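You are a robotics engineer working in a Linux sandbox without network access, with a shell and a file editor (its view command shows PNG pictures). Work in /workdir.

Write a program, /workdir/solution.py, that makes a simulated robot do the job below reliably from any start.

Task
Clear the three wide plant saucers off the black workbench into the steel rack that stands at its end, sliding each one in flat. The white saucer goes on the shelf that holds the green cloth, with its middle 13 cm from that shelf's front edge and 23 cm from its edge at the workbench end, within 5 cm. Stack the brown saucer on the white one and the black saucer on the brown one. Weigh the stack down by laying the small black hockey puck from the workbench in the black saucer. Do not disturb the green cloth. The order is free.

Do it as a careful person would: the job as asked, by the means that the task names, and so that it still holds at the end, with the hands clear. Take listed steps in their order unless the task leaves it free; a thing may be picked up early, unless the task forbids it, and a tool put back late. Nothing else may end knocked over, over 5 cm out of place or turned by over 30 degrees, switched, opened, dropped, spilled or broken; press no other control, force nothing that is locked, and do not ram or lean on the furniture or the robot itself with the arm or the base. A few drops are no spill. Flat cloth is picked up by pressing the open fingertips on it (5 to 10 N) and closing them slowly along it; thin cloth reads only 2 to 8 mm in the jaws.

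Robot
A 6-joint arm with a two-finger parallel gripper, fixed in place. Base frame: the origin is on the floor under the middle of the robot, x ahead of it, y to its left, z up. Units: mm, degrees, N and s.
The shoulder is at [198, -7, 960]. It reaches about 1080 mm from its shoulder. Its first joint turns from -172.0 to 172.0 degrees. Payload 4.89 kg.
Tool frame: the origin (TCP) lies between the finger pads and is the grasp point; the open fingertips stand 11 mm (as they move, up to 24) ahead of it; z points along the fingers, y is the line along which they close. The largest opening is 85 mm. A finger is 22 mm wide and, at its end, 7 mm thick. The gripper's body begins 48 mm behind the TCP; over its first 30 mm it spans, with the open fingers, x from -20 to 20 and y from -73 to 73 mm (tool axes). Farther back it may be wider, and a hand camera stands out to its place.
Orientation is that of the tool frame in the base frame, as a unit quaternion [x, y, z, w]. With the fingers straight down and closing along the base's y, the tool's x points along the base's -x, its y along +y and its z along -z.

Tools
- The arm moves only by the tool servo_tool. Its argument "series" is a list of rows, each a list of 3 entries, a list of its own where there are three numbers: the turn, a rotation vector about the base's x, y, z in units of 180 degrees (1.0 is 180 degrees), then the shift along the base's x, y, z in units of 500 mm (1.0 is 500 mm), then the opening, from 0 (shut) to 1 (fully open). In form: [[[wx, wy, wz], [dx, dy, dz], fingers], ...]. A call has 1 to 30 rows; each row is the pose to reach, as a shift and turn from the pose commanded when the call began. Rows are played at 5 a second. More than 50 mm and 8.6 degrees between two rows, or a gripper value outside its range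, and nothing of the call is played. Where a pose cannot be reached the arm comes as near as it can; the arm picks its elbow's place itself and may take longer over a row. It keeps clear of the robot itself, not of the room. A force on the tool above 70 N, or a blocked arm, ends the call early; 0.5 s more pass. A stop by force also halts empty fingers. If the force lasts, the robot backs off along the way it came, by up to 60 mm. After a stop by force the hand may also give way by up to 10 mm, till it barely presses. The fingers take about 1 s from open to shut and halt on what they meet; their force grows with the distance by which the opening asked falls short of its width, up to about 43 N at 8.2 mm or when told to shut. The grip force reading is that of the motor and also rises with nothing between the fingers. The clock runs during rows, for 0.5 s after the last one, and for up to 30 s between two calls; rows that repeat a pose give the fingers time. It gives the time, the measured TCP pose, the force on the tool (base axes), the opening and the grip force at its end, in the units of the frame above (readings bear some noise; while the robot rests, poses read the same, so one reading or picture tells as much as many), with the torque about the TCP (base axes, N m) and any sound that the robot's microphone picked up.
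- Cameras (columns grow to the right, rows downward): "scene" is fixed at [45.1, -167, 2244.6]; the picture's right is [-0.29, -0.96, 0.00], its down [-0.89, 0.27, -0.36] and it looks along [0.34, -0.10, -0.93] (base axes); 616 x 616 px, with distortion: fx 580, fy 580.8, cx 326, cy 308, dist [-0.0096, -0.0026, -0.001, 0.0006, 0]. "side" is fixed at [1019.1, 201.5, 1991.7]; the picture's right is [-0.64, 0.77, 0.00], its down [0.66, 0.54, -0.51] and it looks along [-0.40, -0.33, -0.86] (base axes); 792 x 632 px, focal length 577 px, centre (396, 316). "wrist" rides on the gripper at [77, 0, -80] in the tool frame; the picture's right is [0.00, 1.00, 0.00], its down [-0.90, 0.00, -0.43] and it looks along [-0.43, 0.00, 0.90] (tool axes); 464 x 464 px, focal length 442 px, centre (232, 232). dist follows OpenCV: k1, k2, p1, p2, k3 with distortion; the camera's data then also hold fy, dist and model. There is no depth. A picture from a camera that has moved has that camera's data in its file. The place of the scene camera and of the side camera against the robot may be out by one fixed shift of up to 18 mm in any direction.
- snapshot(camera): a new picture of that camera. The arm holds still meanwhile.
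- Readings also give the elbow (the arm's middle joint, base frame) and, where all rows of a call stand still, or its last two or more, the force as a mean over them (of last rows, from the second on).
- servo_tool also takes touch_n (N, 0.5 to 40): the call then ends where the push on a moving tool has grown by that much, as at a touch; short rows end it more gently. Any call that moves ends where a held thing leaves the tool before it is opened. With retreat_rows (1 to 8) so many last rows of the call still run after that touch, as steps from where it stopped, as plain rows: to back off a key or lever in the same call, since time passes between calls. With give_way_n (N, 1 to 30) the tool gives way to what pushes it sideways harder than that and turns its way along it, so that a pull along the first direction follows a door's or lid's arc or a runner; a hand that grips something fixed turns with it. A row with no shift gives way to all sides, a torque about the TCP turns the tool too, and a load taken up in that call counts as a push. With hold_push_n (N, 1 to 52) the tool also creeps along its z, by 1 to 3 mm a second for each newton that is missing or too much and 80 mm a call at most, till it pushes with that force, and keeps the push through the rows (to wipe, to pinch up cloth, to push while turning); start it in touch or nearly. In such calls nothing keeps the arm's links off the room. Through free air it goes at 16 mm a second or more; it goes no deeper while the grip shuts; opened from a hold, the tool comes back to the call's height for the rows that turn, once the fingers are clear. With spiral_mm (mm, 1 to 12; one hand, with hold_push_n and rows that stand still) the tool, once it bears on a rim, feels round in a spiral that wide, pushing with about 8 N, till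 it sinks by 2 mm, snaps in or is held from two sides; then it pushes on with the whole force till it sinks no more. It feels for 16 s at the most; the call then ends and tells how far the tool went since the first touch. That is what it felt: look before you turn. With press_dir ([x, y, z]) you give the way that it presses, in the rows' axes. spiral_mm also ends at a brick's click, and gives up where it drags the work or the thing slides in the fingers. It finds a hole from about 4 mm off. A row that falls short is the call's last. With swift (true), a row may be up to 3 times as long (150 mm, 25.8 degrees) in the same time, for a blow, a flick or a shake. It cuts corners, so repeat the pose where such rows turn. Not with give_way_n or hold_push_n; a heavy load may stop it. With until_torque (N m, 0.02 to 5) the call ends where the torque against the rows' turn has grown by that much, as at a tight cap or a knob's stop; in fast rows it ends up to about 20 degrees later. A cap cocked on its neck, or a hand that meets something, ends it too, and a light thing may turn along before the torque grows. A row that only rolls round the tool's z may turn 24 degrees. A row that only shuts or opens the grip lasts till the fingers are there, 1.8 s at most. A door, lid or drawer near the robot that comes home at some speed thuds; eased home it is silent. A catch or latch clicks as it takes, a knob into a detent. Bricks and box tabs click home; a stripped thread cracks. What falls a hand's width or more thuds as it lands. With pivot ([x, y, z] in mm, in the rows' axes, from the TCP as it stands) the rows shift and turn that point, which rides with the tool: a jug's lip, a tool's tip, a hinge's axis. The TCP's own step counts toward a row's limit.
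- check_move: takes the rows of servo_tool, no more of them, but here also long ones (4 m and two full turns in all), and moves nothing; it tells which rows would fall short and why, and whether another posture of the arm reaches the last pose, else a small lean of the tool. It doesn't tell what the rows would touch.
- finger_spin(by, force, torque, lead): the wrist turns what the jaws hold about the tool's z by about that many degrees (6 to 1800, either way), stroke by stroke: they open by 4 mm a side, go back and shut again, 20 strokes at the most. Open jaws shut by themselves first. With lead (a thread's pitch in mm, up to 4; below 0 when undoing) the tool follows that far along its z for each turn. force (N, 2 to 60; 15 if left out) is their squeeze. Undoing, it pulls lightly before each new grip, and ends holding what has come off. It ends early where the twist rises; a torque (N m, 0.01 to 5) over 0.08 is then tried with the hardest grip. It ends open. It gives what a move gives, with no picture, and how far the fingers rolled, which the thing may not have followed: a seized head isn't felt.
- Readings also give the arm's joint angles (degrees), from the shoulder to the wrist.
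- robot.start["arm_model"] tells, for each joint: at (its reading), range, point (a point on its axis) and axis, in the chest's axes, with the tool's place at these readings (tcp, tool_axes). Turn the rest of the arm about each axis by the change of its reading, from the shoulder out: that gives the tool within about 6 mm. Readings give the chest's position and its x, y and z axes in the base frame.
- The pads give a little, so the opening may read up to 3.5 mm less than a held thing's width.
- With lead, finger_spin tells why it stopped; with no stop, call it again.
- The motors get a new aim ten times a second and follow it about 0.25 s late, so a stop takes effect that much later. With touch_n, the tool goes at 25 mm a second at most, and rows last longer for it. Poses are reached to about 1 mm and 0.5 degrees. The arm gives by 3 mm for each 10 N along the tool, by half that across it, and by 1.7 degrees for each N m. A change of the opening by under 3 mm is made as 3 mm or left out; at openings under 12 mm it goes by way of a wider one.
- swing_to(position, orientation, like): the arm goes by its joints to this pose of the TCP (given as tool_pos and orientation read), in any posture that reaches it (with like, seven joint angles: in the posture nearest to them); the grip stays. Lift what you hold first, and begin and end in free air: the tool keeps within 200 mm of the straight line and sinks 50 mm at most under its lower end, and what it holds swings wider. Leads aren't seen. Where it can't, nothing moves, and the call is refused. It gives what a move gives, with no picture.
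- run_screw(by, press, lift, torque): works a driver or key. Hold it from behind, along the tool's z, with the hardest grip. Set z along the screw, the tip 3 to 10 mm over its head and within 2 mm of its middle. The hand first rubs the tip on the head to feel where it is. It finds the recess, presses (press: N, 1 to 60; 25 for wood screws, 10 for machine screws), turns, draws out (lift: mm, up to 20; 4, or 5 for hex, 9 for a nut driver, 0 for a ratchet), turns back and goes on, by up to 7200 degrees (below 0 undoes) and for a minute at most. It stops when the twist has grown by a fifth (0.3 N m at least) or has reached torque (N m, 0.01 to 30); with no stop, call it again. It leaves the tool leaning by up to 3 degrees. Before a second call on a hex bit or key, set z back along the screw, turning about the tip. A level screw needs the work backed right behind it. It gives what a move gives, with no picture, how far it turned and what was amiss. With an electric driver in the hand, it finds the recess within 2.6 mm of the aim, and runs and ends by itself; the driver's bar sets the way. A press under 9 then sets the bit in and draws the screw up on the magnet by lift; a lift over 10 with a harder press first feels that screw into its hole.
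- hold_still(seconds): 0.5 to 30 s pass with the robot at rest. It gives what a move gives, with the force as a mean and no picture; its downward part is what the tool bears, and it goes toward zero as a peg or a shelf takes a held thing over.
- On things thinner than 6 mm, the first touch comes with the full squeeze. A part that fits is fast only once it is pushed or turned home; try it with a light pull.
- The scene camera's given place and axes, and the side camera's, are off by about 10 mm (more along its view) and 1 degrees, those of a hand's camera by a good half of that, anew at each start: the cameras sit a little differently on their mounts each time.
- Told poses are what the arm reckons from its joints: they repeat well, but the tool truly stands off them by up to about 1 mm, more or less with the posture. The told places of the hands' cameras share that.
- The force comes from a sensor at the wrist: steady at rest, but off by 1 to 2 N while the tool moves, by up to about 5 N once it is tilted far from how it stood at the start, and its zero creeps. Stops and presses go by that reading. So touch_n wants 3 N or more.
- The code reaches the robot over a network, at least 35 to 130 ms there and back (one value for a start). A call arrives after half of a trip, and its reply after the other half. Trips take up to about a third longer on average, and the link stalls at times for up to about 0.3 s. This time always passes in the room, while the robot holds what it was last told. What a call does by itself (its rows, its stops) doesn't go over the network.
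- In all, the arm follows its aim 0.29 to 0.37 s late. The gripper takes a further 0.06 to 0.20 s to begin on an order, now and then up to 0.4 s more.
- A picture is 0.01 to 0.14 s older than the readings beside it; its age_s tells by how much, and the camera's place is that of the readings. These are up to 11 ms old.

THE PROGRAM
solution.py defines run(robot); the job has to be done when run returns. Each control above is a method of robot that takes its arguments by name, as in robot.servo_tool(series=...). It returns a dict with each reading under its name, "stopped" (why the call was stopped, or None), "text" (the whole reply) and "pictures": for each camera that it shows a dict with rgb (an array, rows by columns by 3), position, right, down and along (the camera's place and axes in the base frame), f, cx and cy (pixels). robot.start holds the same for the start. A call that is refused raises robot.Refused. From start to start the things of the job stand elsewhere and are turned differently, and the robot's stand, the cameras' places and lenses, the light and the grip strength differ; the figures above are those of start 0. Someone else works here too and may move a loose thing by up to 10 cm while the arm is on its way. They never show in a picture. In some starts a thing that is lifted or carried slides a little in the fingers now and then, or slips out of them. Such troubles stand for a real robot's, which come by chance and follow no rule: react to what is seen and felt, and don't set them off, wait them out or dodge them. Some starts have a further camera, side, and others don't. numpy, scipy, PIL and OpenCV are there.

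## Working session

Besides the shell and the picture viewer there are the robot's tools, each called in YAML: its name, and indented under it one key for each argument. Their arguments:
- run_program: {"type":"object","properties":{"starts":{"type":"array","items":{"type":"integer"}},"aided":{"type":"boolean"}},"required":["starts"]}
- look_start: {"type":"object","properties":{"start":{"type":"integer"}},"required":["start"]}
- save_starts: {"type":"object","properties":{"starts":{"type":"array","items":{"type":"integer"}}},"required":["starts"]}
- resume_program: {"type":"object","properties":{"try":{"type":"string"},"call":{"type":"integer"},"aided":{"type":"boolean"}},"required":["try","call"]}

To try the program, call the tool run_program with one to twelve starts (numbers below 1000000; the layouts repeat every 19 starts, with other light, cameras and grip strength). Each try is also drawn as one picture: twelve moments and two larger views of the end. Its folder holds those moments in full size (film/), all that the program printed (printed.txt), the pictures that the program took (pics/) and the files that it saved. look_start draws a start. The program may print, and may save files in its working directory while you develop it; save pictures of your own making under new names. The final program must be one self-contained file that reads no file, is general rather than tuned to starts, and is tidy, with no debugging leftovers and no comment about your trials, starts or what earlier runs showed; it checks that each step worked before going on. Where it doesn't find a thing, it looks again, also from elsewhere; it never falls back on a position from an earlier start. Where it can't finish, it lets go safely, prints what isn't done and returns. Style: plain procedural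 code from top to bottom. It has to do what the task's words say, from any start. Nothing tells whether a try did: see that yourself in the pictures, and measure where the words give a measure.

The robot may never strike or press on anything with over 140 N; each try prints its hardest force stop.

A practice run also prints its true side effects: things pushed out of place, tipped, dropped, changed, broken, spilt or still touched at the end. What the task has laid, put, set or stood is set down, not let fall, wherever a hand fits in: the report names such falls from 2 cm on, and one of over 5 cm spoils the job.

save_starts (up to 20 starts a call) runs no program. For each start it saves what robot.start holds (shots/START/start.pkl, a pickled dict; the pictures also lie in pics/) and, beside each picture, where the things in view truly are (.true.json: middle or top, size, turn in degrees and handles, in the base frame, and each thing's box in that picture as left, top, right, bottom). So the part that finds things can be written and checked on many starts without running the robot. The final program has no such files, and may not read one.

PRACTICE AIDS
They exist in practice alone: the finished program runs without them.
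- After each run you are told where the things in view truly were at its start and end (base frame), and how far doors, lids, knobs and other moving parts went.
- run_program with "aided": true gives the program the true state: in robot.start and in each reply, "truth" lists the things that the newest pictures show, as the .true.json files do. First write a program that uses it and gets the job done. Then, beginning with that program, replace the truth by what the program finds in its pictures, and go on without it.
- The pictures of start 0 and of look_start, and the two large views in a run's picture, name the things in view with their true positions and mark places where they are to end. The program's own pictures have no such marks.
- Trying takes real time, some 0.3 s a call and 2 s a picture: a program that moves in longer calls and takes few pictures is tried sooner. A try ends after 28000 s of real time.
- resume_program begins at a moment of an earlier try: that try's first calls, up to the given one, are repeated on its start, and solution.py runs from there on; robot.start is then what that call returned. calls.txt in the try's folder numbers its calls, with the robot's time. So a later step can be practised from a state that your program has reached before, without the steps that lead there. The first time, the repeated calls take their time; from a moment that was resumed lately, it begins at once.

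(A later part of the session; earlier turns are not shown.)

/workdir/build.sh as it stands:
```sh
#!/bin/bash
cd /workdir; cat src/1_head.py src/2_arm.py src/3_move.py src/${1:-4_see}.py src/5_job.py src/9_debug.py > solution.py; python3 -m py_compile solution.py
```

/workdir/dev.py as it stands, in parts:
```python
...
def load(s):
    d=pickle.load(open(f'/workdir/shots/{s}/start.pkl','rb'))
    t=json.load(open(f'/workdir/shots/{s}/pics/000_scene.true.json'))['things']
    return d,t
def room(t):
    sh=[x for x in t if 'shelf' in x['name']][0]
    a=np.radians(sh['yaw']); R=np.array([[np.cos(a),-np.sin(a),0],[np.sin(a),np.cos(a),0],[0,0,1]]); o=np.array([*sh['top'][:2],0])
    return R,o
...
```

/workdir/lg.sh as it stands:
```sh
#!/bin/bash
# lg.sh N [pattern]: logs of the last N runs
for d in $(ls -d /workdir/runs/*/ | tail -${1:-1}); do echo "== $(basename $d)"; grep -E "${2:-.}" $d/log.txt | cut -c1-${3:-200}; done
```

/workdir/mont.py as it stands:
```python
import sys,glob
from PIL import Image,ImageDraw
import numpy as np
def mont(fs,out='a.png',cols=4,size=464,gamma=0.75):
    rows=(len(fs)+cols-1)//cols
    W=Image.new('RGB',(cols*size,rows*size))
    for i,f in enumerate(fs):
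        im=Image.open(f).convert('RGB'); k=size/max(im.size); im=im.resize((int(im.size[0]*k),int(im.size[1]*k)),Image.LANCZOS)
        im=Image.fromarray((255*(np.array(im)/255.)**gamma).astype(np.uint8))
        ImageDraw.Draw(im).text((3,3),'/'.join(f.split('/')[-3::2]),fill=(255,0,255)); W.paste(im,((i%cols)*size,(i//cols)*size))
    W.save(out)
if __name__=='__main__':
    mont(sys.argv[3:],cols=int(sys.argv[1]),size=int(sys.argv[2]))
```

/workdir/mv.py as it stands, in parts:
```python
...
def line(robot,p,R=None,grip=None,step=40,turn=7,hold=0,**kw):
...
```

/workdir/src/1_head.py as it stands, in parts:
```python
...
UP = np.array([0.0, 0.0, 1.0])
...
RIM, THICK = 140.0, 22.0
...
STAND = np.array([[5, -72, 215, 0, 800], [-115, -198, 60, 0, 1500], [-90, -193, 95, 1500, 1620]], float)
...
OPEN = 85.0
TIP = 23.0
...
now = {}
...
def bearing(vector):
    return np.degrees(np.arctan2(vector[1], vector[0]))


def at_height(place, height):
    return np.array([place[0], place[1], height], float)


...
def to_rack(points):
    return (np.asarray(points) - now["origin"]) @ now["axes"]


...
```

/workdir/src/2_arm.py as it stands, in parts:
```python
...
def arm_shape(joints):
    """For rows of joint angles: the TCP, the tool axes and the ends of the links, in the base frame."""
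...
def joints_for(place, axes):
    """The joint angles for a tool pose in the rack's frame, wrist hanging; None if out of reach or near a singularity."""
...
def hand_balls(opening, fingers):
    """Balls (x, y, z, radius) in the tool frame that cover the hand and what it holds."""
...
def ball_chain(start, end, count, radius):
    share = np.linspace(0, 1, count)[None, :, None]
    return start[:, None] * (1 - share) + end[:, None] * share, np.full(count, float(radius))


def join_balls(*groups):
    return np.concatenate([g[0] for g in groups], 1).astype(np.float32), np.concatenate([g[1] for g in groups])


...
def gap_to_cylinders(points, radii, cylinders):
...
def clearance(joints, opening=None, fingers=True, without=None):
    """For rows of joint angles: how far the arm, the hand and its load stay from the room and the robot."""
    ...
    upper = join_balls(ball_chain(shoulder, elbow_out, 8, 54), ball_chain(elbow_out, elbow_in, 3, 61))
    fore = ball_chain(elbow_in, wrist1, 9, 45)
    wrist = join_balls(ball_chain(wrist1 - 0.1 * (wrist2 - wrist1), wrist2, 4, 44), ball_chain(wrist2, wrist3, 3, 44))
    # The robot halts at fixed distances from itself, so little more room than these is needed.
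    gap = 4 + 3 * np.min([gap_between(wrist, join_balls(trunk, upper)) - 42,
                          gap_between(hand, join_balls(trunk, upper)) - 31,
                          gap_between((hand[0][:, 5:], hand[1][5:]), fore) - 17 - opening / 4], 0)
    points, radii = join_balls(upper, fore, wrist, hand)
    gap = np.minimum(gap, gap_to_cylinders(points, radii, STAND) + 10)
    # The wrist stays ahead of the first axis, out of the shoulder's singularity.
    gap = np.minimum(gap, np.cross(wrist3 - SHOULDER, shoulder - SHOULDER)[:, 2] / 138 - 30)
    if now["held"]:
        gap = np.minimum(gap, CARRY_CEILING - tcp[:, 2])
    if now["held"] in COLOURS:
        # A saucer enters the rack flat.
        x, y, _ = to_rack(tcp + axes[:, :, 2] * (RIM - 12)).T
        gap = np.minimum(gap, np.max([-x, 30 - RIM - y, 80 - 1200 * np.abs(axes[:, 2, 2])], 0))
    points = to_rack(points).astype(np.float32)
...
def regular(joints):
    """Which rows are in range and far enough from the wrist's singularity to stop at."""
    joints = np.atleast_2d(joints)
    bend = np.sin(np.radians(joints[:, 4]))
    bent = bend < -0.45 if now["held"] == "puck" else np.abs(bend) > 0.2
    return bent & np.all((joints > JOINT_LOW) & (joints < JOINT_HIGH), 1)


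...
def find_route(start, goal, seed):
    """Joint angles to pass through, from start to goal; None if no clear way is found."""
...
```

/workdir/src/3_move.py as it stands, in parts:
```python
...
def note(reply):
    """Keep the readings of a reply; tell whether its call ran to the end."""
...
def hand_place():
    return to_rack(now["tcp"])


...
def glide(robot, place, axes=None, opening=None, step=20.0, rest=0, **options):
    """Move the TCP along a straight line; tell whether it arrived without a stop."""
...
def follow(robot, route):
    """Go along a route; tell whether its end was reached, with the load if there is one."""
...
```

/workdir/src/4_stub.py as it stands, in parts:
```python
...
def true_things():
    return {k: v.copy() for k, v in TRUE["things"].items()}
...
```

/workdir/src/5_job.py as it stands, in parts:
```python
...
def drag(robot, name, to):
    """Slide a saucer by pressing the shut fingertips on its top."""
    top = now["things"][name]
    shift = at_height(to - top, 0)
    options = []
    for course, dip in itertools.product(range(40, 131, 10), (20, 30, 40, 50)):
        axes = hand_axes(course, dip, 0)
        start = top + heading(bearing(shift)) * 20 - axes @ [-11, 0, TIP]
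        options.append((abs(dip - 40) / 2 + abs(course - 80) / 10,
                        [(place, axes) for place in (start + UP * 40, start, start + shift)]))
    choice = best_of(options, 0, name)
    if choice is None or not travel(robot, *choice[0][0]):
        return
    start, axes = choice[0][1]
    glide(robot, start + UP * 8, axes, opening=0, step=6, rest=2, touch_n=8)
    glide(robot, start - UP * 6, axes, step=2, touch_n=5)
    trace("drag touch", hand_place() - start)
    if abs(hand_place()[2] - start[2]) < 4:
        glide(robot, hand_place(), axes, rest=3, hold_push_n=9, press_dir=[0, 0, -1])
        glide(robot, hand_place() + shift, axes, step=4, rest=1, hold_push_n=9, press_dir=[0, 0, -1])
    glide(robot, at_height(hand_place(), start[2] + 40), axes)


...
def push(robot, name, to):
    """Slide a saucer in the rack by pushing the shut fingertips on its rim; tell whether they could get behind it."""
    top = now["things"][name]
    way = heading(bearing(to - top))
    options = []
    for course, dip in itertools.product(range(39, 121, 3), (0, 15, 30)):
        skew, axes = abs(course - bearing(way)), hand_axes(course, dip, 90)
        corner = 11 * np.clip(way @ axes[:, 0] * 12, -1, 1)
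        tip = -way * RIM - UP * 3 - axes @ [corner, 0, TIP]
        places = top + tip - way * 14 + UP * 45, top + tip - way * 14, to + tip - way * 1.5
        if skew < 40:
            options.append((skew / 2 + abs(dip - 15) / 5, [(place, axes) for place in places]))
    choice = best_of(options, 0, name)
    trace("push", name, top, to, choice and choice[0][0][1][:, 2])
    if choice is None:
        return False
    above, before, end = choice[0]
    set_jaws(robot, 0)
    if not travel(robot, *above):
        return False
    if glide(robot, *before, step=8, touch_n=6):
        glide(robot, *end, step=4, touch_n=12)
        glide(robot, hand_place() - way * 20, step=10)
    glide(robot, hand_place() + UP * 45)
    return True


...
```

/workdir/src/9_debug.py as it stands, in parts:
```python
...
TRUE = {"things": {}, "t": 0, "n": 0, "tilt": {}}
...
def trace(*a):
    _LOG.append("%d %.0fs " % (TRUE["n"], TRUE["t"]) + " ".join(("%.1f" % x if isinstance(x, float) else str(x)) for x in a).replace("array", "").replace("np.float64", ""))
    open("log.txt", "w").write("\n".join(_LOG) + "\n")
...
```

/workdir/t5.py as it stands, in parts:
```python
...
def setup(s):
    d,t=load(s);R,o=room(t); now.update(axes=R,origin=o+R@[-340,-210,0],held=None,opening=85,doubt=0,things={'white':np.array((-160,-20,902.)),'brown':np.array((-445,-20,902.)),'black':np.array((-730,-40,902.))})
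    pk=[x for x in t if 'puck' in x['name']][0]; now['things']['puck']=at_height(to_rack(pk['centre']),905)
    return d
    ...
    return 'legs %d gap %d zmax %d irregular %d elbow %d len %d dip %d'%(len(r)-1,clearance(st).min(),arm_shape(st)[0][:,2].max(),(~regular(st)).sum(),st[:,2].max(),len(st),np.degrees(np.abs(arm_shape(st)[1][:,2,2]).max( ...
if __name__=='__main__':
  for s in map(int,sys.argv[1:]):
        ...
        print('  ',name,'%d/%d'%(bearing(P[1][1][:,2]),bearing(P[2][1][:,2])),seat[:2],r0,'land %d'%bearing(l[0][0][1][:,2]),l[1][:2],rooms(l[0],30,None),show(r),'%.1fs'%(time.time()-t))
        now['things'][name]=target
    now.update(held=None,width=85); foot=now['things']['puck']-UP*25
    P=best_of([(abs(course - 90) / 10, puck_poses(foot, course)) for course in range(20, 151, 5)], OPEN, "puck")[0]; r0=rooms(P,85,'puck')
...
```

resume_program:
  try: "013_start30"
  call: 48
  aided: true

```text
start 30: the program ran to its end; ended at 123 s after 1 calls; force stops 0; side effects: none; picture: runs/014_start30/film.png
truly, at the start (base frame, mm): plant saucer middle [417.0, -219.0, 891.0], turned 45.0 degrees; car care rack third shelf top [226.0, -735.0, 980.0], turned -135.0 degrees; plant saucer middle [619.0, -18.0, 891.0], turned 45.0 degrees; plant saucer middle [806.0, 198.0, 891.0], turned 45.0 degrees; hockey puck middle [770.0, -322.0, 893.0], turned 151.0 degrees; glass cloth middle [120.0, -824.0, 983.0], its own corners [[116.0, -959.0, 983.0], [251.0, -832.0, 984.0], [125.0, -696.0, 983.0], [-10.0, -822.0, 983.0]], 100% lying open
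truly, at the end (base frame, mm): plant saucer middle [200.0, -547.0, 991.0], turned 14.0 degrees; car care rack third shelf top [226.0, -735.0, 980.0], turned -135.0 degrees; plant saucer middle [619.0, -18.0, 891.0], turned 45.0 degrees; plant saucer middle [806.0, 198.0, 891.0], turned 45.0 degrees; hockey puck middle [770.0, -322.0, 893.0], turned 151.0 degrees; glass cloth middle [120.0, -824.0, 983.0], its own corners [[116.0, -959.0, 983.0], [251.0, -832.0, 984.0], [125.0, -696.0, 983.0], [-10.0, -822.0, 983.0]], 100% lying open; glove dryer switch middle [469.0, -363.0, 916.0], turned to -0.0 degrees (shut 0.0, open 50.0); car towel middle [319.0, -628.0, 1371.0], its own corners [[367.0, -815.0, 1363.0], [373.0, -812.0, 1369.0], [379.0, -806.0, 1376.0], [358.0, -803.0, 1380.0]], 26% lying open
truly, parts that move: glove dryer switch turns from 0 (shut) to 50 (open) degrees: -0 at the start, -0 to -0 on the way, -0 at the end
time_s: 122.0
tool_pos: [101.5, -402.1, 1085.1]
orientation: [-0.07, 0.767, -0.637, -0.035]
contact_force: [-1.3, 2.0, -1.2]
moment: [-0.19, -0.01, 0.19]
width: 0.0
grip_force: 40.3
joint angles: [-132.0, -37.7, 0.0, 137.9, -4.5, -46.8, 71.5]
elbow: [238.9, 189.0, 1295.9]
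out of reach, approached as far as the arm can: row 4 (row 4: the arm would meet the robot's body; short by 9.0 mm and 2.0 degrees)
joints allow a turn about the tool's z of: [100.0, -240.0]
chest position: [0.1, -0.1, 960.0]
chest axes: [[1.0, 0.0, 0.0], [0.0, 1.0, 0.0], [0.0, 0.0, 1.0]]
[ 192.6 -113.4 1085.1] [-132.   -37.7  137.9   -4.5  -46.8   71.5] [43.4]
time_s: 123.3
tool_pos: [101.5, -402.1, 1055.6]
orientation: [-0.071, 0.766, -0.638, -0.034]
contact_force: [-1.5, 2.8, -1.0]
moment: [-0.16, -0.03, 0.21]
width: 0.0
grip_force: 40.1
joint angles: [-132.0, -36.4, 0.0, 142.0, 1.0, -46.8, 71.5]
elbow: [234.0, 182.9, 1302.1]
joints allow a turn about the tool's z of: [100.0, -240.0]
chest position: [0.1, -0.1, 960.0]
chest axes: [[1.0, 0.0, 0.0], [0.0, 1.0, 0.0], [0.0, 0.0, 1.0]]
```

```bash
cd /workdir && cat > src/x_exp.py <<'E'

import re
def rows_for(steps):
    tcp, axes, _ = arm_shape(steps)
    turns = (Rotation.from_matrix(axes) * now["turn"].inv()).as_rotvec(degrees=True)
    return [[(t / 180).tolist(), (s / 500).tolist(), now["opening"] / OPEN] for t, s in zip(turns, tcp - now["tcp"])]
def run(robot):
    global KEEP_OUT, STAND
    now.update(held=None, opening=OPEN, things={}, doubt=0)
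    note(robot.start)
    now["axes"], now["origin"] = TRUE["axes"], TRUE["origin"]
    now["things"] = true_things()
    out = []
    home = np.array([-45, -20, 115, -10, -90, 45.])
    trace(follow(robot, find_route(now["joints"], home, 0)), now["joints"])
    KEEP_OUT = KEEP_OUT[:0]; STAND = STAND[:1]; now["things"] = {}
    rng = np.random.default_rng(1)
    while len(out) < 200:
        a = np.array([-45, rng.uniform(-60, 20), rng.uniform(70, 155), 0, rng.uniform(-150, -35), rng.uniform(0, 90)])
        a[3] = a[1] + a[2] - 90 + rng.uniform(-70, 10)
        b = a.copy(); b[0] = -165 if rng.random() < 0.7 else 75
        steps = np.vstack([np.linspace(home, a, 4)[1:], np.linspace(a, b, 28)[1:]])
        if clearance(steps).min() < 25 or not regular(steps).all(): continue
        t = robot.check_move(series=rows_for(steps))["text"]
        m = re.search(r"\(row (\d+): ([^;]*); short by ([\d.]+) mm and ([\d.]+)", t)
        out.append((steps, int(m[1]) - 1 if m else None, m and m[2], m and float(m[4])))
    import pickle; pickle.dump(out, open("probe.pkl", "wb"))
E
cat src/1_head.py src/2_arm.py src/3_move.py src/4_stub.py src/5_job.py src/x_exp.py src/9_debug.py > solution.py
```

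```text
(no output)
```

run_program:
  starts: [8]
  aided: true

```text
start 8: the program ran to its end; ended at 21 s after 203 calls; force stops 0; side effects: none; picture: runs/015_start8/film.png
truly, at the start (base frame, mm): plant saucer middle [382.0, -467.0, 891.0], turned 45.0 degrees; car care rack third shelf top [191.0, -983.0, 980.0], turned -135.0 degrees; plant saucer middle [583.0, -265.0, 891.0], turned 45.0 degrees; plant saucer middle [771.0, -49.0, 891.0], turned 45.0 degrees; hockey puck middle [654.0, -549.0, 893.0], turned 123.0 degrees; glass cloth middle [85.0, -1071.0, 983.0], its own corners [[81.0, -1206.0, 983.0], [216.0, -1079.0, 984.0], [90.0, -943.0, 983.0], [-46.0, -1070.0, 983.0]], 100% lying open; rack bolts drawer middle [842.0, -530.0, 1240.0], slid to 0.0 (shut 0.0, open 105.0)
truly, at the end (base frame, mm): plant saucer middle [382.0, -467.0, 891.0], turned 45.0 degrees; car care rack third shelf top [191.0, -983.0, 980.0], turned -135.0 degrees; plant saucer middle [583.0, -265.0, 891.0], turned 45.0 degrees; plant saucer middle [771.0, -49.0, 891.0], turned 45.0 degrees; hockey puck middle [654.0, -549.0, 893.0], turned 123.0 degrees; glass cloth middle [85.0, -1071.0, 983.0], its own corners [[81.0, -1206.0, 983.0], [216.0, -1079.0, 984.0], [90.0, -943.0, 983.0], [-46.0, -1070.0, 983.0]], 100% lying open
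truly, parts that move: rack bolts drawer slides from 0 (shut) to 105 (open) mm: 0 at the start, 0 to 0 on the way, 0 at the end
```

```bash
cd /workdir && cat > t12.py <<'E'
exec(open('t5.py').read().split("if __name__")[0])
import pickle,glob,collections
setup(8)
P=pickle.load(open('runs/015_start8/probe.pkl','rb'))
print(collections.Counter(p[2] for p in P))
def groups(q):
    tcp, axes, ends = arm_shape(np.array(q,float))
    shoulder, elbow_out, elbow_in, wrist1, wrist2, wrist3 = ends
    balls = hand_balls(85, True)
    hand = tcp[:, None] + balls[:, :3] @ axes.transpose(0, 2, 1), balls[:, 3]
    return dict(upper=ball_chain(shoulder, elbow_out, 12, 54),elbow=ball_chain(elbow_out, elbow_in, 3, 61),fore=ball_chain(elbow_in, wrist1, 12, 45),
       w12=ball_chain(wrist1, wrist2, 4, 44),w23=ball_chain(wrist2, wrist3, 3, 44),hand=hand)
lim,ok=[[27.4,-41.3,138.6,7.2,-93.8,89.8],[-132.,-37.7,137.9,-4.5,-46.8,71.5]],[]
for steps,k,why,deg in P:
    if k is None: ok.append(steps[-1])
    elif 'body' in why and k>3:
        d=steps[k]-steps[k-1]; lim.append(steps[k]-d*min(1,deg/abs(d[0])))
        ok.append(steps[k-1])
lim=np.array(lim); print(len(lim),len(ok))
G=groups(lim)
import matplotlib; matplotlib.use('Agg'); import matplotlib.pyplot as plt
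f,ax=plt.subplots(1,2,figsize=(14,7))
gaps={n:gap_to_cylinders(g[0],g[1],[[-100,-195,0.1,0,2000]]) for n,g in G.items()}
names=list(G); A=np.array([gaps[n] for n in names]); w=A.argmin(0)
for i,n in enumerate(names):
    m=np.flatnonzero(w==i)
    if not len(m): continue
    p=G[n][0][m]; k=np.hypot(p[...,0]+100,p[...,1]+195).argmin(1); p=p[np.arange(len(m)),k]
    ax[0].scatter(p[:,0],p[:,1],label=n); ax[1].scatter(A.min(0)[m],p[:,2],label=n)
ax[0].axis('equal'); ax[0].legend(); ax[0].grid(); ax[1].grid(); plt.savefig('a.png',dpi=80)
E
python3 t12.py
```

```text
Counter({"the arm would meet the robot's body": 158, None: 42})
160 200Traceback (most recent call last):
  File "/workdir/t12.py", line 21, in <module>
    import matplotlib; matplotlib.use('Agg'); import matplotlib.pyplot as plt
    ^^^^^^^^^^^^^^^^^
ModuleNotFoundError: No module named 'matplotlib'
```

```bash
cd /workdir && python3 - <<'E'
s=open('t12.py').read().split("import matplotlib")[0]
s+='''
gaps={n:gap_to_cylinders(g[0],g[1],[[-100,-195,0.1,0,2000]]) for n,g in G.items()}
names=list(G); A=np.array([gaps[n] for n in names]); w=A.argmin(0)
im=np.full((700,1400,3),255,np.uint8)
cols=[(255,0,0),(0,160,0),(0,0,255),(200,0,200),(0,170,170),(0,0,0)]
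for x in range(-400,301,100):
    cv2.line(im,(x+400,0),(x+400,700),(220,)*3); cv2.putText(im,str(x),(x+400,690),0,.4,(0,0,0))
    cv2.line(im,(0,200-x+0),(700,200-x),(220,)*3); cv2.putText(im,str(x),(0,200-x),0,.4,(0,0,0))
for z in range(900,1700,100): cv2.line(im,(700,int((1700-z)*.8)),(1400,int((1700-z)*.8)),(220,)*3); cv2.putText(im,str(z),(700,int((1700-z)*.8)),0,.4,(0,0,0))
for g in range(0,200,20): cv2.line(im,(760+g*3,0),(760+g*3,700),(220,)*3); cv2.putText(im,str(g),(760+g*3,690),0,.4,(0,0,0))
for i,n in enumerate(names):
    m=np.flatnonzero(w==i); cv2.putText(im,n,(20,20+15*i),0,.5,cols[i])
    if not len(m): continue
    p=G[n][0][m]; k=np.hypot(p[...,0]+100,p[...,1]+195).argmin(1); p=p[np.arange(len(m)),k]
    for q,g in zip(p,A.min(0)[m]):
        cv2.circle(im,(int(q[0]+400),int(200-q[1])),3,cols[i],-1); cv2.circle(im,(int(760+g*3),int((1700-q[2])*.8)),3,cols[i],-1)
cv2.imwrite('a.png',im[...,::-1])
'''
open('t12.py','w').write(s)
E
python3 t12.py
```

```text
Counter({"the arm would meet the robot's body": 158, None: 42})
160 200
```

View /workdir/a.png

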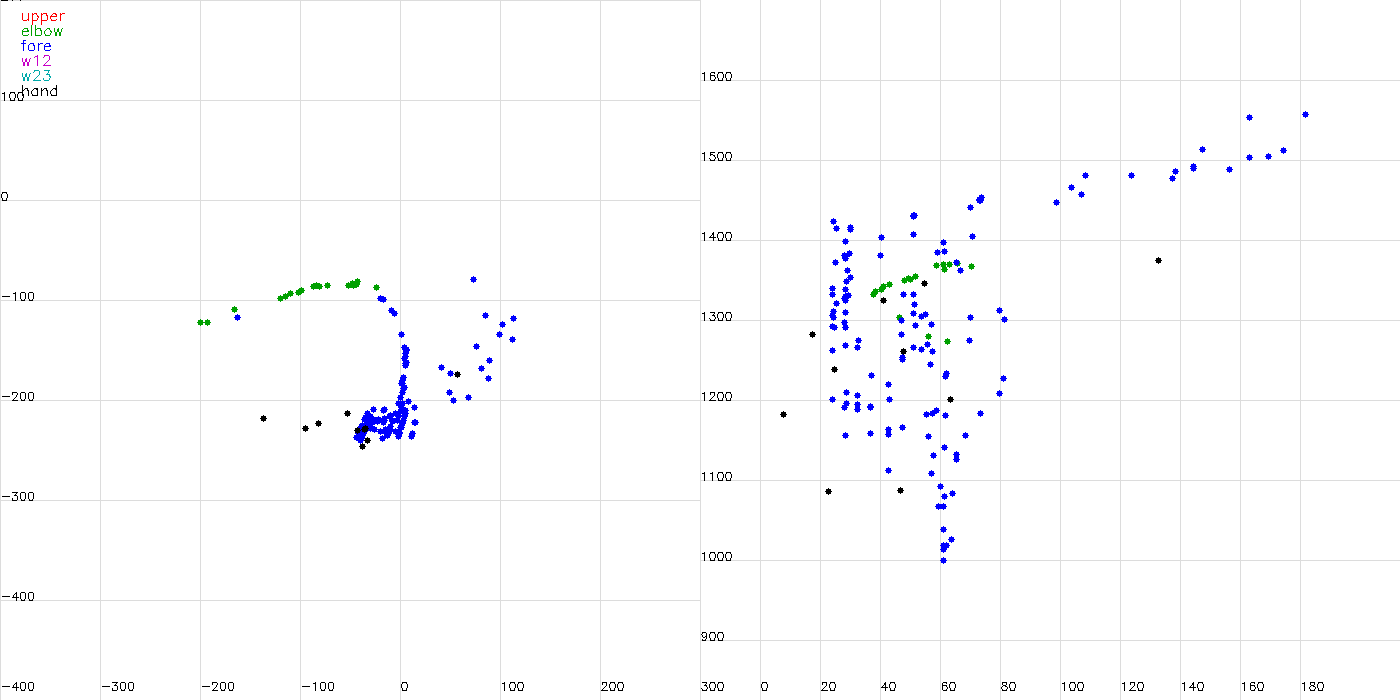

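```bash
cd /workdir && python3 - <<'E'
s=open('t12.py').read().split("gaps={n:")[0]
s+='''
from scipy.optimize import differential_evolution
O=groups(np.array(ok))
def gp(G,p):
    x,y,r,hx,hy,hr,hf,ext,er,ext2,er2,hd=p
    cyl=[[x,y,r,0,1600],[hx,hy,hr,hf,1750]]
    out=[gap_to_cylinders(g[0],g[1]+(hd if n=='hand' else 0),cyl) for n,g in G.items()]
    w=G['w12'][0]; out.append(gap_to_cylinders(w[:,:1]+(w[:,:1]-w[:,-1:])*ext/127,np.array([er]),cyl))
    w=G['elbow'][0]; out.append(gap_to_cylinders(w[:,:1]+(w[:,:1]-w[:,-1:])*ext2/131,np.array([er2]),cyl))
    return np.array(out)
def res(p): return np.concatenate([gp(G,p).min(0),np.minimum(gp(O,p).min(0),0)])
best=None; rng=np.random.default_rng(0)
for i in range(25):
    r=least_squares(res,np.array([-100,-195,40,-80,-190,130,1500.,40,45,30,60,0])+rng.normal(0,15,12),loss='soft_l1',f_scale=4)
    if best is None or r.cost<best.cost: best=r
print(best.x,best.cost); r=res(best.x); print(np.percentile(r[:len(lim)],[0,5,25,50,75,95,100]),r[len(lim):].min(),r[:2])
print(collections.Counter(gp(G,best.x).argmin(0)))
S=groups([np.delete(load(s)[0]['joint angles'],2) for s in range(19)]); print(gp(S,best.x).min(0))
'''
open('t12.py','w').write(s)
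E
python3 t12.py
```

```text
Counter({"the arm would meet the robot's body": 158, None: 42})
160 200
[-112. -192.   42. -117. -163.  154. 1552.  -21.   96.  -11.   85.  -25.] 2387.1044660834536
[-22.  -6.  -2.   0.   4.  20.  34.] -21.52223525687461 [ 3. -3.]
Counter({np.int64(6): 87, np.int64(2): 52, np.int64(1): 14, np.int64(7): 4, np.int64(5): 3})
[ 83.  91. 118. 123. 136.  73.  47.  31. 131. 110. 130. 129.  96.  91. 129.  58. 129.  89. 117.]
```

```bash
cd /workdir && python3 - <<'E'
h=open('src/1_head.py').read()
import re
h=re.sub(r"STAND = .*","STAND = np.array([[5, -72, 205, 0, 790], [-112, -192, 50, 0, 1600], [-117, -163, 160, 1545, 1750]], float)",h)
open('src/1_head.py','w').write(h)
a=open('src/2_arm.py').read()
a=a.replace('''    gap = np.minimum(gap, gap_to_cylinders(points, radii, STAND) + 10)
''','''    housings = ball_chain(wrist1 + (wrist2 - wrist1) / 6, elbow_out, 2, 92)
    gap = np.minimum(gap, gap_to_cylinders(*join_balls((points, radii), housings), STAND))
''')
open('src/2_arm.py','w').write(a)
E
cat >> t5.py <<'E'
E
python3 - <<'E'
s=open('/workdir/t5.py').read()
s=s.replace("        now['things'][name]=target\n","""        now['things'][name]=l[1]; now.update(held=None,opening=0,width=0)
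        class Stop(Exception): pass
        def set_jaws(*a): raise Stop
        _b=best_of
        def best_of(*a):
            c=_b(*a); print('      push',c and ('%d'%bearing(c[0][0][1][:,2]),rooms(c[0],0,name))); return None
        push(None,name,target); best_of=_b
        now['things'][name]=target
""")
open('/workdir/t5.py','w').write(s)
E
python3 t5.py 11 1 0 7 | cut -c1-170
```

```text
layout 11
   white 85/72 [-160.  -52.] [28, 41, 40, 40] land 42 [214.  53.] [27, 31, 29, 68] legs 7 gap 14 zmax 1141 irregular 0 elbow 154 len 152 dip 20 4.4s
      push None
   brown 102/102 [-445.  -48.] [22, 45, 44, 47] land 45 [220.  69.] [29, 21, 40, 65] legs 5 gap 23 zmax 1129 irregular 0 elbow 140 len 155 dip 20 4.7s
      push None
   black 108/108 [-730.  -52.] [22, 41, 44, 46] land 48 [213.  78.] [27, 22, 45, 63] legs 6 gap 12 zmax 1117 irregular 0 elbow 141 len 169 dip 20 5.3s
      push ('39', [31, 31, 41])
   puck 80 [41, 13, 36] land 72 [20, 35, 33] legs 5 gap 20 zmax 1139 irregular 0 elbow 132 len 109 dip 20
layout 1
   white 69/69 [-160.  -54.] [22, 88, 43, 46] land 75 [218.  85.] [27, 44, 79, 79] legs 5 gap 17 zmax 1090 irregular 0 elbow 153 len 116 dip 0 2.4s
      push ('75', [35, 103, 47])
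   brown 90/90 [-445.  -44.] [22, 69, 43, 46] land 75 [217.  82.] [26, 45, 79, 79] legs 4 gap 24 zmax 1083 irregular 0 elbow 151 len 127 dip 0 2.6s
      push ('75', [35, 106, 44])
   black 96/96 [-730.  -46.] [22, 43, 44, 47] land 75 [217.  82.] [26, 44, 79, 79] legs 5 gap 14 zmax 1112 irregular 0 elbow 153 len 143 dip 0 2.7s
      push ('75', [35, 106, 44])
   puck 90 [41, 13, 53] land 78 [21, 35, 74] legs 6 gap 21 zmax 1132 irregular 0 elbow 109 len 99 dip 20
layout 0
   white 63/63 [-160.  -59.] [22, 40, 42, 44] land 48 [207.  60.] [27, 35, 68, 68] legs 6 gap 20 zmax 1105 irregular 0 elbow 153 len 102 dip 0 1.7s
      push ('44', [40, 42, 42])
   brown 90/90 [-445.  -44.] [22, 61, 43, 46] land 51 [216.  77.] [27, 23, 59, 59] legs 4 gap 24 zmax 1111 irregular 0 elbow 144 len 106 dip 0 2.3s
      push ('42', [38, 50, 41])
   black 99/99 [-730.  -47.] [22, 44, 44, 47] land 51 [216.  77.] [27, 27, 59, 59] legs 4 gap 13 zmax 1114 irregular 0 elbow 145 len 127 dip 0 2.7s
      push ('42', [38, 50, 41])
   puck 70 [41, 13, 25] land 72 [20, 35, 50] legs 6 gap 20 zmax 1132 irregular 0 elbow 117 len 95 dip 20
layout 7
   white 51/51 [-160.  -71.] [22, 32, 37, 40] land 42 [214.  53.] [27, 31, 60, 60] legs 4 gap 24 zmax 1070 irregular 0 elbow 154 len 84 dip 0 2.0s
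      push ('39', [9, 9, 42])
   brown 87/87 [-445.  -45.] [22, 57, 44, 47] land 45 [220.  69.] [29, 21, 52, 52] legs 4 gap 24 zmax 1103 irregular 0 elbow 150 len 93 dip 0 2.4s
      push ('42', [7, 7, 39])
   black 93/93 [-730.  -45.] [22, 37, 44, 47] land 48 [213.  78.] [27, 22, 45, 46] legs 5 gap 14 zmax 1112 irregular 0 elbow 144 len 118 dip 0 2.6s
      push ('39', [28, 28, 41])
   puck 85 [41, 13, 35] land 69 [19, 33, 21] legs 4 gap 19 zmax 1135 irregular 0 elbow 115 len 81 dip 20
```

```bash
cd /workdir && python3 - <<'E'
j=open('src/5_job.py').read()
j=j.replace("itertools.product(range(39, 121, 3), (0, 15, 30)):","itertools.product(range(39, 121, 3), (0, 15, 30, 45, 60)):")
j=j.replace("        tip = -way * RIM - UP * 3 - axes @ [corner, 0, TIP]\n","        tip = -way * (RIM + dip / 10) - UP * (9 if dip > 30 else 3) - axes @ [corner, 0, TIP]\n")
open('src/5_job.py','w').write(j)
s=open('t5.py').read().replace("('%d'%bearing(c[0][0][1][:,2]),","('%d/%d'%(bearing(c[0][0][1][:,2]),-np.degrees(np.arcsin(c[0][0][1][2,2]))),")
open('t5.py','w').write(s)
E
python3 t5.py 11 0 7 8 2 | grep -E "layout|push"| cut -c1-170; ./build.sh 4_stub
```

```text
layout 11
      push ('38/59', [21, 21, 18])
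      push ('42/59', [22, 22, 16])
      push ('39/14', [31, 31, 43])
layout 0
      push ('72/59', [25, 26, 40])
      push ('42/14', [39, 48, 43])
      push ('42/14', [39, 48, 43])
layout 7
      push ('38/59', [20, 20, 23])
      push ('42/45', [13, 14, 32])
      push ('39/14', [27, 27, 43])
layout 8
      push ('42/14', [34, 35, 38])
      push ('42/14', [39, 41, 43])
      push ('42/14', [39, 41, 43])
layout 2
      push ('48/14', [35, 36, 42])
      push ('48/14', [38, 41, 44])
      push ('48/14', [38, 41, 44])
```

run_program:
  starts: [30]
  aided: true

```text
start 30: the program ran to its end; ended at 399 s after 158 calls; force stops 0; side effects: none; picture: runs/016_start30/film.png
truly, at the start (base frame, mm): plant saucer middle [417.0, -219.0, 891.0], turned 45.0 degrees; car care rack third shelf top [226.0, -735.0, 980.0], turned -135.0 degrees; plant saucer middle [619.0, -18.0, 891.0], turned 45.0 degrees; plant saucer middle [806.0, 198.0, 891.0], turned 45.0 degrees; hockey puck middle [770.0, -322.0, 893.0], turned 151.0 degrees; glass cloth middle [120.0, -824.0, 983.0], its own corners [[116.0, -959.0, 983.0], [251.0, -832.0, 984.0], [125.0, -696.0, 983.0], [-10.0, -822.0, 983.0]], 100% lying open
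truly, at the end (base frame, mm): plant saucer middle [250.0, -595.0, 991.0], turned 13.0 degrees; car care rack third shelf top [226.0, -735.0, 980.0], turned -135.0 degrees; plant saucer middle [249.0, -595.0, 1013.0], turned -15.0 degrees; plant saucer middle [248.0, -591.0, 1035.0], turned -16.0 degrees; hockey puck middle [248.0, -589.0, 1059.0], turned 144.0 degrees; glass cloth middle [120.0, -824.0, 983.0], its own corners [[116.0, -959.0, 983.0], [251.0, -832.0, 984.0], [125.0, -696.0, 983.0], [-10.0, -822.0, 983.0]], 100% lying open; car towel middle [319.0, -628.0, 1371.0], its own corners [[367.0, -815.0, 1363.0], [373.0, -812.0, 1369.0], [379.0, -806.0, 1376.0], [358.0, -803.0, 1380.0]], 26% lying open
truly, parts that move: glove dryer switch turns from 0 (shut) to 50 (open) degrees: -0 at the start, -0 to -0 on the way, -0 at the end; inflator switch turns from 0 (shut) to 50 (open) degrees: -0 at the start, -0 to -0 on the way, -0 at the end; battery charger switch turns from 0 (shut) to 50 (open) degrees: -0 at the start, -0 to -0 on the way, -0 at the end; tube patches drawer slides from 0 (shut) to 105 (open) mm: 0 at the start, 0 to 0 on the way, 0 at the end; cable ends drawer slides from 0 (shut) to 105 (open) mm: 0 at the start, 0 to 0 on the way, 0 at the end; staples drawer slides from 0 (shut) to 105 (open) mm: 0 at the start, 0 to 0 on the way, 0 at the end; rack bolts drawer slides from 0 (shut) to 105 (open) mm: 0 at the start, 0 to 0 on the way, 0 at the end; spoke nuts drawer slides from 0 (shut) to 105 (open) mm: 0 at the start, 0 to 0 on the way, 0 at the end
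```

```bash
cd /workdir && ./lg.sh 1 "#|off|NO|push|land|END" 200 | head -50
```

```text
== 016_start30
20 46s   #moved white servo_tool [-159.9  -19.8  902. ] -> [-159.2  -51.6  902. ] tilt 0 hand [-161.3  -82.7  925.4]
21 47s   #moved white servo_tool [-159.2  -51.6  902. ] -> [-159.2  -54.5  902. ] tilt 0 hand [-161.8  -84.2  961.7]
30 75s landing white 42.0 (([ 213.6,   52.7, 1002. ]), (42.0))
33 87s   #tilt white servo_tool 21 at [ -65.9 -169.  1059. ] rel [ -0.6   0.9 120.7] w 21.8
35 92s   #tilt white servo_tool 1 at [ 164.6 -195.9 1145. ] rel [ -0.3   0.6 121.3] w 21.8
39 100s landed [-0.2  0.1 -0.5] 42.0
45 114s push white [ 214.1   53.  1002. ] [ 230.  130. 1002.] [ 0.4  0.3 -0.9]
49 129s   #moved white servo_tool [ 214.1   53.  1002. ] -> [ 224.7  127.3 1002. ] tilt 0 hand [ 197.9  -30.3 1012.6]
62 156s   #moved brown servo_tool [-444.9  -19.1  902. ] -> [-444.9  -50.2  902. ] tilt 0 hand [-444.5  -80.5  925.8]
73 183s landing brown 42.0 (([ 215.1,   66.2, 1024. ]), (45.0))
75 194s   #tilt brown servo_tool 21 at [ -61.6 -163.4 1055. ] rel [  2.    0.6 129.3] w 21.8
75 194s   #in hand brown servo_tool [ -0.4   0.2 121.1] -> [  2.    0.6 129.3] at [ -61.6 -163.4 1055. ] tilt 21 w 21.8 None
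77 199s   #tilt brown servo_tool 0 at [ 174.5 -159.1 1139. ] rel [  1.1  -0.2 128.7] w 21.8
78 201s   #in hand brown servo_tool [  2.    0.6 129.3] -> [  8.    0.5 131.6] at [ 276.4 -137.9 1116. ] tilt 0 w 21.8 None
81 208s landed [0.5 0.1 0. ] 42.0
87 220s push brown [ 229.    67.9 1024. ] [ 224.7  127.3 1024. ] None
93 236s   #moved brown servo_tool [ 229.    67.9 1024. ] -> [ 224.7  127.3 1024. ] tilt 0 hand [ 218.4  132.6 1045.3]
94 237s   #stopped servo_tool stopped in row 2: the arm was blocked (forearm on something outside); the commanded pose is now the measured one
105 264s   #moved black servo_tool [-729.9  -39.6  902. ] -> [-730.6  -51.6  902. ] tilt 0 hand [-727.7  -83.3  925.7]
115 290s landing black 42.0 (([ 215.1,   66.2, 1046. ]), (45.0))
117 302s   #tilt black servo_tool 21 at [ -66.6 -166.9 1059. ] rel [ -0.8   0.6 122.8] w 21.8
119 308s   #tilt black servo_tool 0 at [ 159.7 -172.5 1132. ] rel [ -0.9   0.8 121.9] w 21.8
123 316s landed [ 1.   0.1 -0.4] 42.0
129 329s push black [ 215.5   68.6 1046. ] [ 224.7  127.3 1046. ] [ 0.4  0.3 -0.9]
133 343s   #moved black servo_tool [ 215.5   68.6 1046. ] -> [ 221.9  124.4 1046. ] tilt 0 hand [ 201.1  -34.2 1056.5]
150 382s   #in hand puck servo_tool [-7.1  0.2  4.6] -> [-14.6  -0.1   4.1] at [ 191.5  -68.6 1132.5] tilt 5 w 66.7 None
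153 388s puck landed [-0.1 -0.4 10.8] 66.7
154 390s   #moved puck servo_tool [ 221.9  123.  1074.5] -> [ 221.2  122.3 1071.5] tilt 0 hand [ 221.8  124.1 1076.3]
158 399s END {'white': [224, 128, 1002], 'brown': [225, 127, 1024], 'black': [223, 124, 1046], 'puck': [221, 122, 1072]} cpu 26.0
```

```bash
cd /workdir && cat > t13.py <<'E'
exec(open('t5.py').read().split("if __name__")[0])
setup(11)
now['things']={'white':np.array([224,127,1002.]),'brown':np.array([229,67.9,1024])}; now.update(width=0,opening=0)
_b=best_of
def best_of(*a):
    global C
    C=_b(*a); return None
drag(None,'brown',np.array([224.7,127.3,1024]))
P=C[0]; print(P[0][1][:,2]*100)
for p,ax in P+[(P[2][0]+UP*20,P[2][1]),(P[2][0]+UP*40,P[2][1])]:
    q=joints_for(p,ax); print(p,q,clearance(q,0,False,'brown'),[to_rack(e[0]) for e in arm_shape(q)[2][2:]])
E
python3 t13.py
```

```text
[ 30.  81. -50.]
[ 223.   74. 1085.] [-101.    3.  101.  -21.  -59.  -20.] [44.] [array([ -45., -407., 1384.]), array([ 270., -196., 1287.]), array([ 199.,  -90., 1287.]), array([ 151., -123., 1206.])]
[ 223.   74. 1045.] [-101.    5.  105.  -15.  -59.  -20.] [41.] [array([ -35., -401., 1383.]), array([ 270., -196., 1247.]), array([ 199.,  -90., 1247.]), array([ 151., -123., 1166.])]
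[ 218.  134. 1045.] [-93.  11.  98. -14. -66. -15.] [22.] [array([  -6., -368., 1377.]), array([ 272., -122., 1250.]), array([ 188.,  -27., 1250.]), array([ 147.,  -63., 1166.])]
[ 218.  134. 1065.] [-93.  10.  96. -17. -66. -15.] [5.] [array([ -10., -372., 1378.]), array([ 272., -122., 1270.]), array([ 188.,  -27., 1270.]), array([ 147.,  -63., 1186.])]
[ 218.  134. 1085.] [-93.  10.  94. -20. -66. -15.] [-10.] [array([ -14., -375., 1379.]), array([ 272., -122., 1290.]), array([ 188.,  -27., 1290.]), array([ 147.,  -63., 1206.])]
```

```bash
cd /workdir && python3 - <<'E'
j=open('src/5_job.py').read()
j=j.replace('''                        [(place, axes) for place in (start + UP * 40, start, start + shift)]))''','''                        [(place, axes) for place in (start + UP * 40, start, start + shift, start + shift + UP * 25)]))''')
j=j.replace("glide(robot, at_height(hand_place(), start[2] + 40), axes)","glide(robot, at_height(hand_place(), start[2] + 25), axes)")
open('src/5_job.py','w').write(j)
E
python3 mont.py 5 308 $(for s in $(seq 0 18); do echo shots/$s/pics/000_scene.png; done); python3 - <<'E'
import sys; sys.path.insert(0,'/workdir')
from dev import *
np.set_printoptions(precision=2,suppress=True)
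for s in range(19):
    d,t=load(s); R,o=room(t); o=o+R@[-340,-210,0]
    c=d['pictures']['scene']
    print(s,'yaw %.0f'%np.degrees(np.arctan2(R[1,0],R[0,0])),((np.array([60,0,0])-o)@R)[:2].round(),list(d['pictures']),((c['position']-o)@R).round(),c['along']@R,c['rgb'].shape,round(c['f']), ((d['tool_pos']-o)@R).round())
E
```

```text
0 yaw -135 [-163. -528.] ['scene', 'wrist', 'side'] [ -34. -420. 2245.] [-0.17  0.32 -0.93] (616, 616, 3) 580 [ 134.  -79. 1183.]
1 yaw -45 [-128. -578.] ['scene', 'wrist', 'side'] [ -21. -384. 2258.] [-0.19  0.27 -0.94] (616, 616, 3) 602 [-348. -181. 1230.]
2 yaw -135 [-213. -578.] ['scene', 'wrist', 'side'] [-358. -247. 2281.] [ 0.05  0.1  -0.99] (616, 616, 3) 586 [-299. -181. 1238.]
3 yaw -90 [-170. -560.] ['scene', 'wrist', 'side'] [-318. -181. 2303.] [ 0.03  0.04 -1.  ] (616, 616, 3) 685 [-199. -117. 1176.]
4 yaw -90 [-170. -560.] ['scene', 'wrist', 'side'] [-312. -181. 2304.] [ 0.05  0.06 -1.  ] (616, 616, 3) 673 [-136.  -32. 1170.]
5 yaw -45 [-128. -578.] ['scene', 'wrist', 'side'] [-351. -301. 2267.] [ 0.05  0.13 -0.99] (616, 616, 3) 566 [-509. -289. 1257.]
6 yaw -135 [-163. -528.] ['scene', 'wrist', 'side'] [-158. -429. 2243.] [-0.08  0.36 -0.93] (616, 616, 3) 548 [  34. -124. 1226.]
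7 yaw -135 [-262. -528.] ['scene', 'wrist', 'side'] [-237. -236. 2302.] [-0.03  0.19 -0.98] (616, 616, 3) 564 [ -14. -117. 1273.]
8 yaw -135 [-262. -578.] ['scene', 'wrist', 'side'] [ -21. -291. 2289.] [-0.19  0.16 -0.97] (616, 616, 3) 698 [-417.  -95. 1188.]
9 yaw -135 [-163. -528.] ['scene', 'wrist', 'side'] [-242. -385. 2254.] [ 0.01  0.28 -0.96] (616, 616, 3) 544 [ -53. -100. 1176.]
10 yaw -90 [-170. -560.] ['scene', 'wrist', 'side'] [ 235. -240. 2255.] [-0.34  0.09 -0.94] (616, 616, 3) 610 [ 134. -150. 1220.]
11 yaw -135 [ -62. -427.] ['scene', 'wrist', 'side'] [-466.   12. 2288.] [ 0.17 -0.01 -0.98] (616, 616, 3) 514 [-305.  -39. 1188.]
12 yaw -135 [-262. -528.] ['scene', 'wrist', 'side'] [-1188.    28.  1739.] [ 0.7  -0.08 -0.71] (616, 616, 3) 622 [-223.  -97. 1243.]
13 yaw -90 [-170. -560.] ['scene', 'wrist', 'side'] [-161. -283. 2294.] [-0.09  0.23 -0.97] (616, 616, 3) 570 [-434. -233. 1233.]
14 yaw -135 [-213. -578.] ['scene', 'wrist', 'side'] [-319. -313. 2269.] [ 0.05  0.16 -0.99] (616, 616, 3) 581 [-101.  -72. 1170.]
15 yaw -135 [-213. -578.] ['scene', 'wrist', 'side'] [-997.   91. 1980.] [ 0.55 -0.13 -0.82] (616, 616, 3) 551 [ -79. -179. 1217.]
16 yaw -90 [-220. -560.] ['scene', 'wrist', 'side'] [-483. -179. 2264.] [ 0.14  0.07 -0.99] (616, 616, 3) 588 [-139.  -65. 1176.]
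17 yaw -45 [-128. -578.] ['scene', 'wrist', 'side'] [ 224. -220. 2263.] [-0.33  0.09 -0.94] (616, 616, 3) 612 [-392. -201. 1254.]
18 yaw -90 [-170. -560.] ['scene', 'wrist', 'side'] [ 172.  -14. 2306.] [-0.27 -0.02 -0.96] (616, 616, 3) 587 [-295. -163. 1238.]
```

View /workdir/a.png

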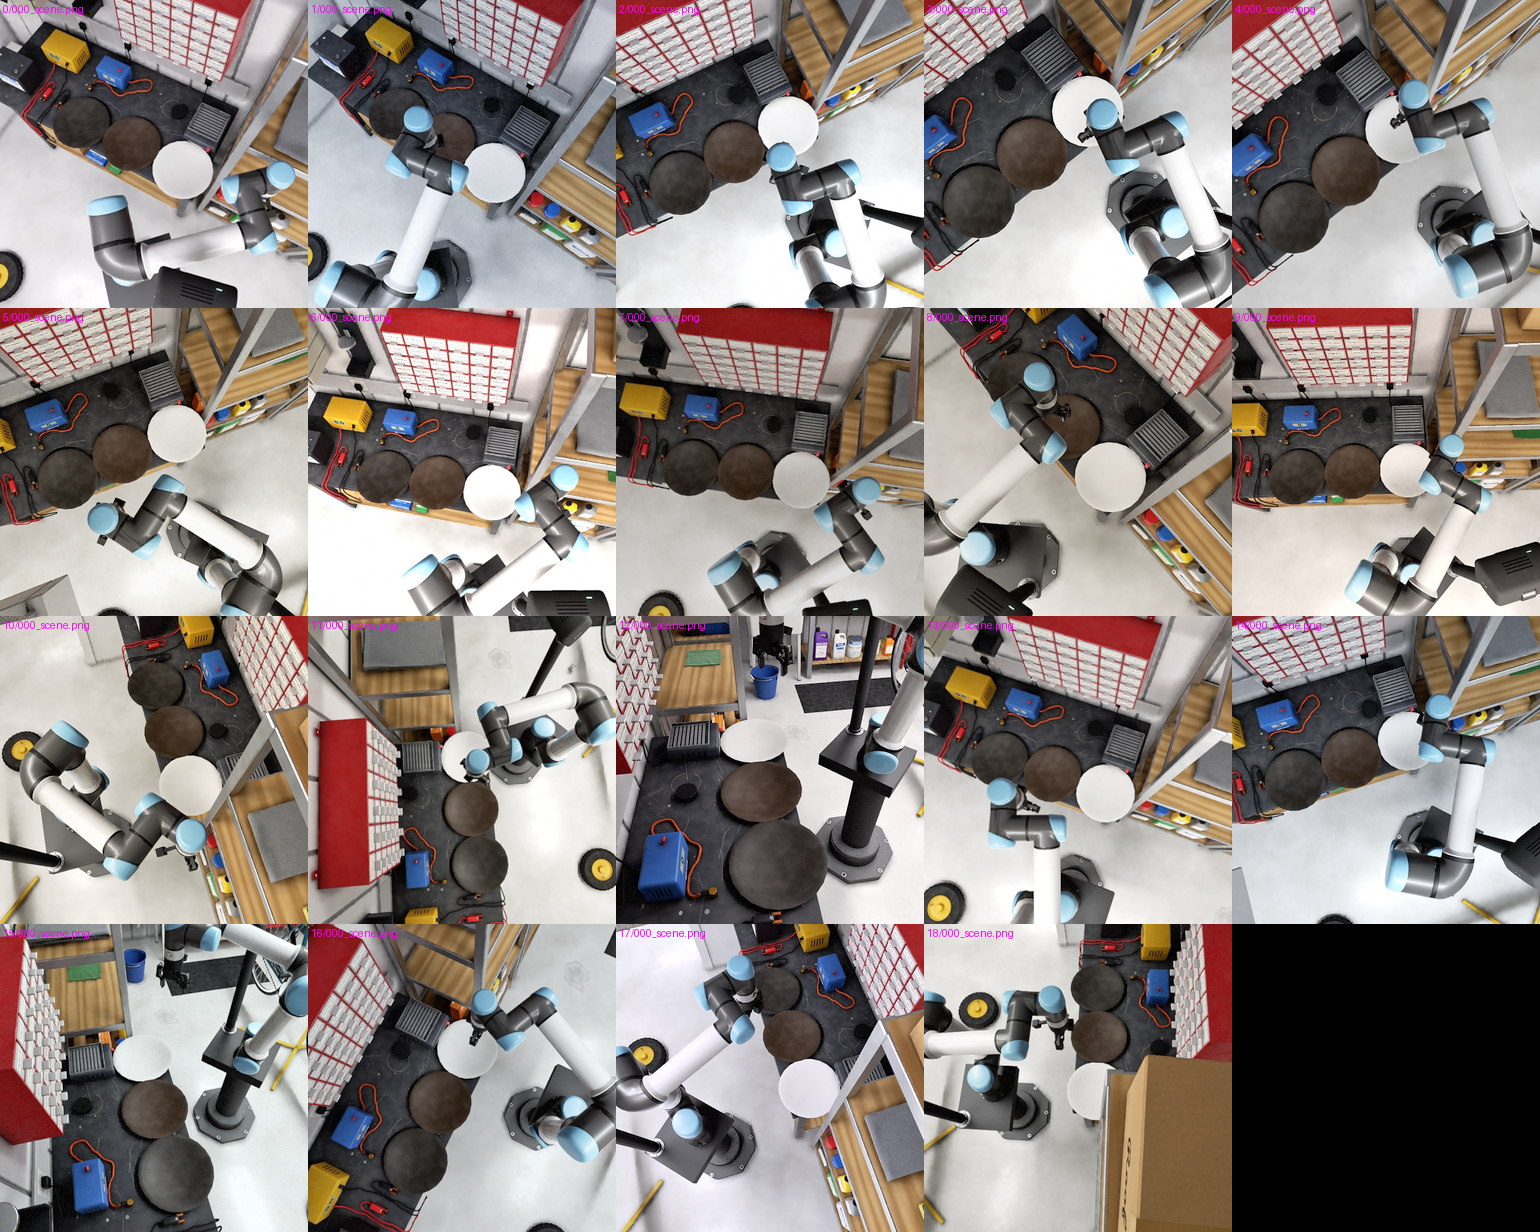

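save_starts:
  starts: [100,101,102,103,104,105,106,107,108,109,110,111,112,113,114,115,116,117,118]

```text
shots/100: start.pkl, pics/000_scene.true.json, pics/000_wrist.true.json, pics/000_side.true.json
shots/101: start.pkl, pics/000_scene.true.json, pics/000_wrist.true.json, pics/000_side.true.json
shots/102: start.pkl, pics/000_scene.true.json, pics/000_wrist.true.json, pics/000_side.true.json
shots/103: start.pkl, pics/000_scene.true.json, pics/000_wrist.true.json, pics/000_side.true.json
shots/104: start.pkl, pics/000_scene.true.json, pics/000_wrist.true.json, pics/000_side.true.json
shots/105: start.pkl, pics/000_scene.true.json, pics/000_wrist.true.json, pics/000_side.true.json
shots/106: start.pkl, pics/000_scene.true.json, pics/000_wrist.true.json, pics/000_side.true.json
shots/107: start.pkl, pics/000_scene.true.json, pics/000_wrist.true.json, pics/000_side.true.json
shots/108: start.pkl, pics/000_scene.true.json, pics/000_wrist.true.json, pics/000_side.true.json
shots/109: start.pkl, pics/000_scene.true.json, pics/000_wrist.true.json, pics/000_side.true.json
shots/110: start.pkl, pics/000_scene.true.json, pics/000_wrist.true.json, pics/000_side.true.json
shots/111: start.pkl, pics/000_scene.true.json, pics/000_wrist.true.json, pics/000_side.true.json
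shots/112: start.pkl, pics/000_scene.true.json, pics/000_wrist.true.json, pics/000_side.true.json
shots/113: start.pkl, pics/000_scene.true.json, pics/000_wrist.true.json, pics/000_side.true.json
shots/114: start.pkl, pics/000_scene.true.json, pics/000_wrist.true.json, pics/000_side.true.json
shots/115: start.pkl, pics/000_scene.true.json, pics/000_wrist.true.json, pics/000_side.true.json
shots/116: start.pkl, pics/000_scene.true.json, pics/000_wrist.true.json, pics/000_side.true.json
shots/117: start.pkl, pics/000_scene.true.json, pics/000_wrist.true.json, pics/000_side.true.json
shots/118: start.pkl, pics/000_scene.true.json, pics/000_wrist.true.json, pics/000_side.true.json
```

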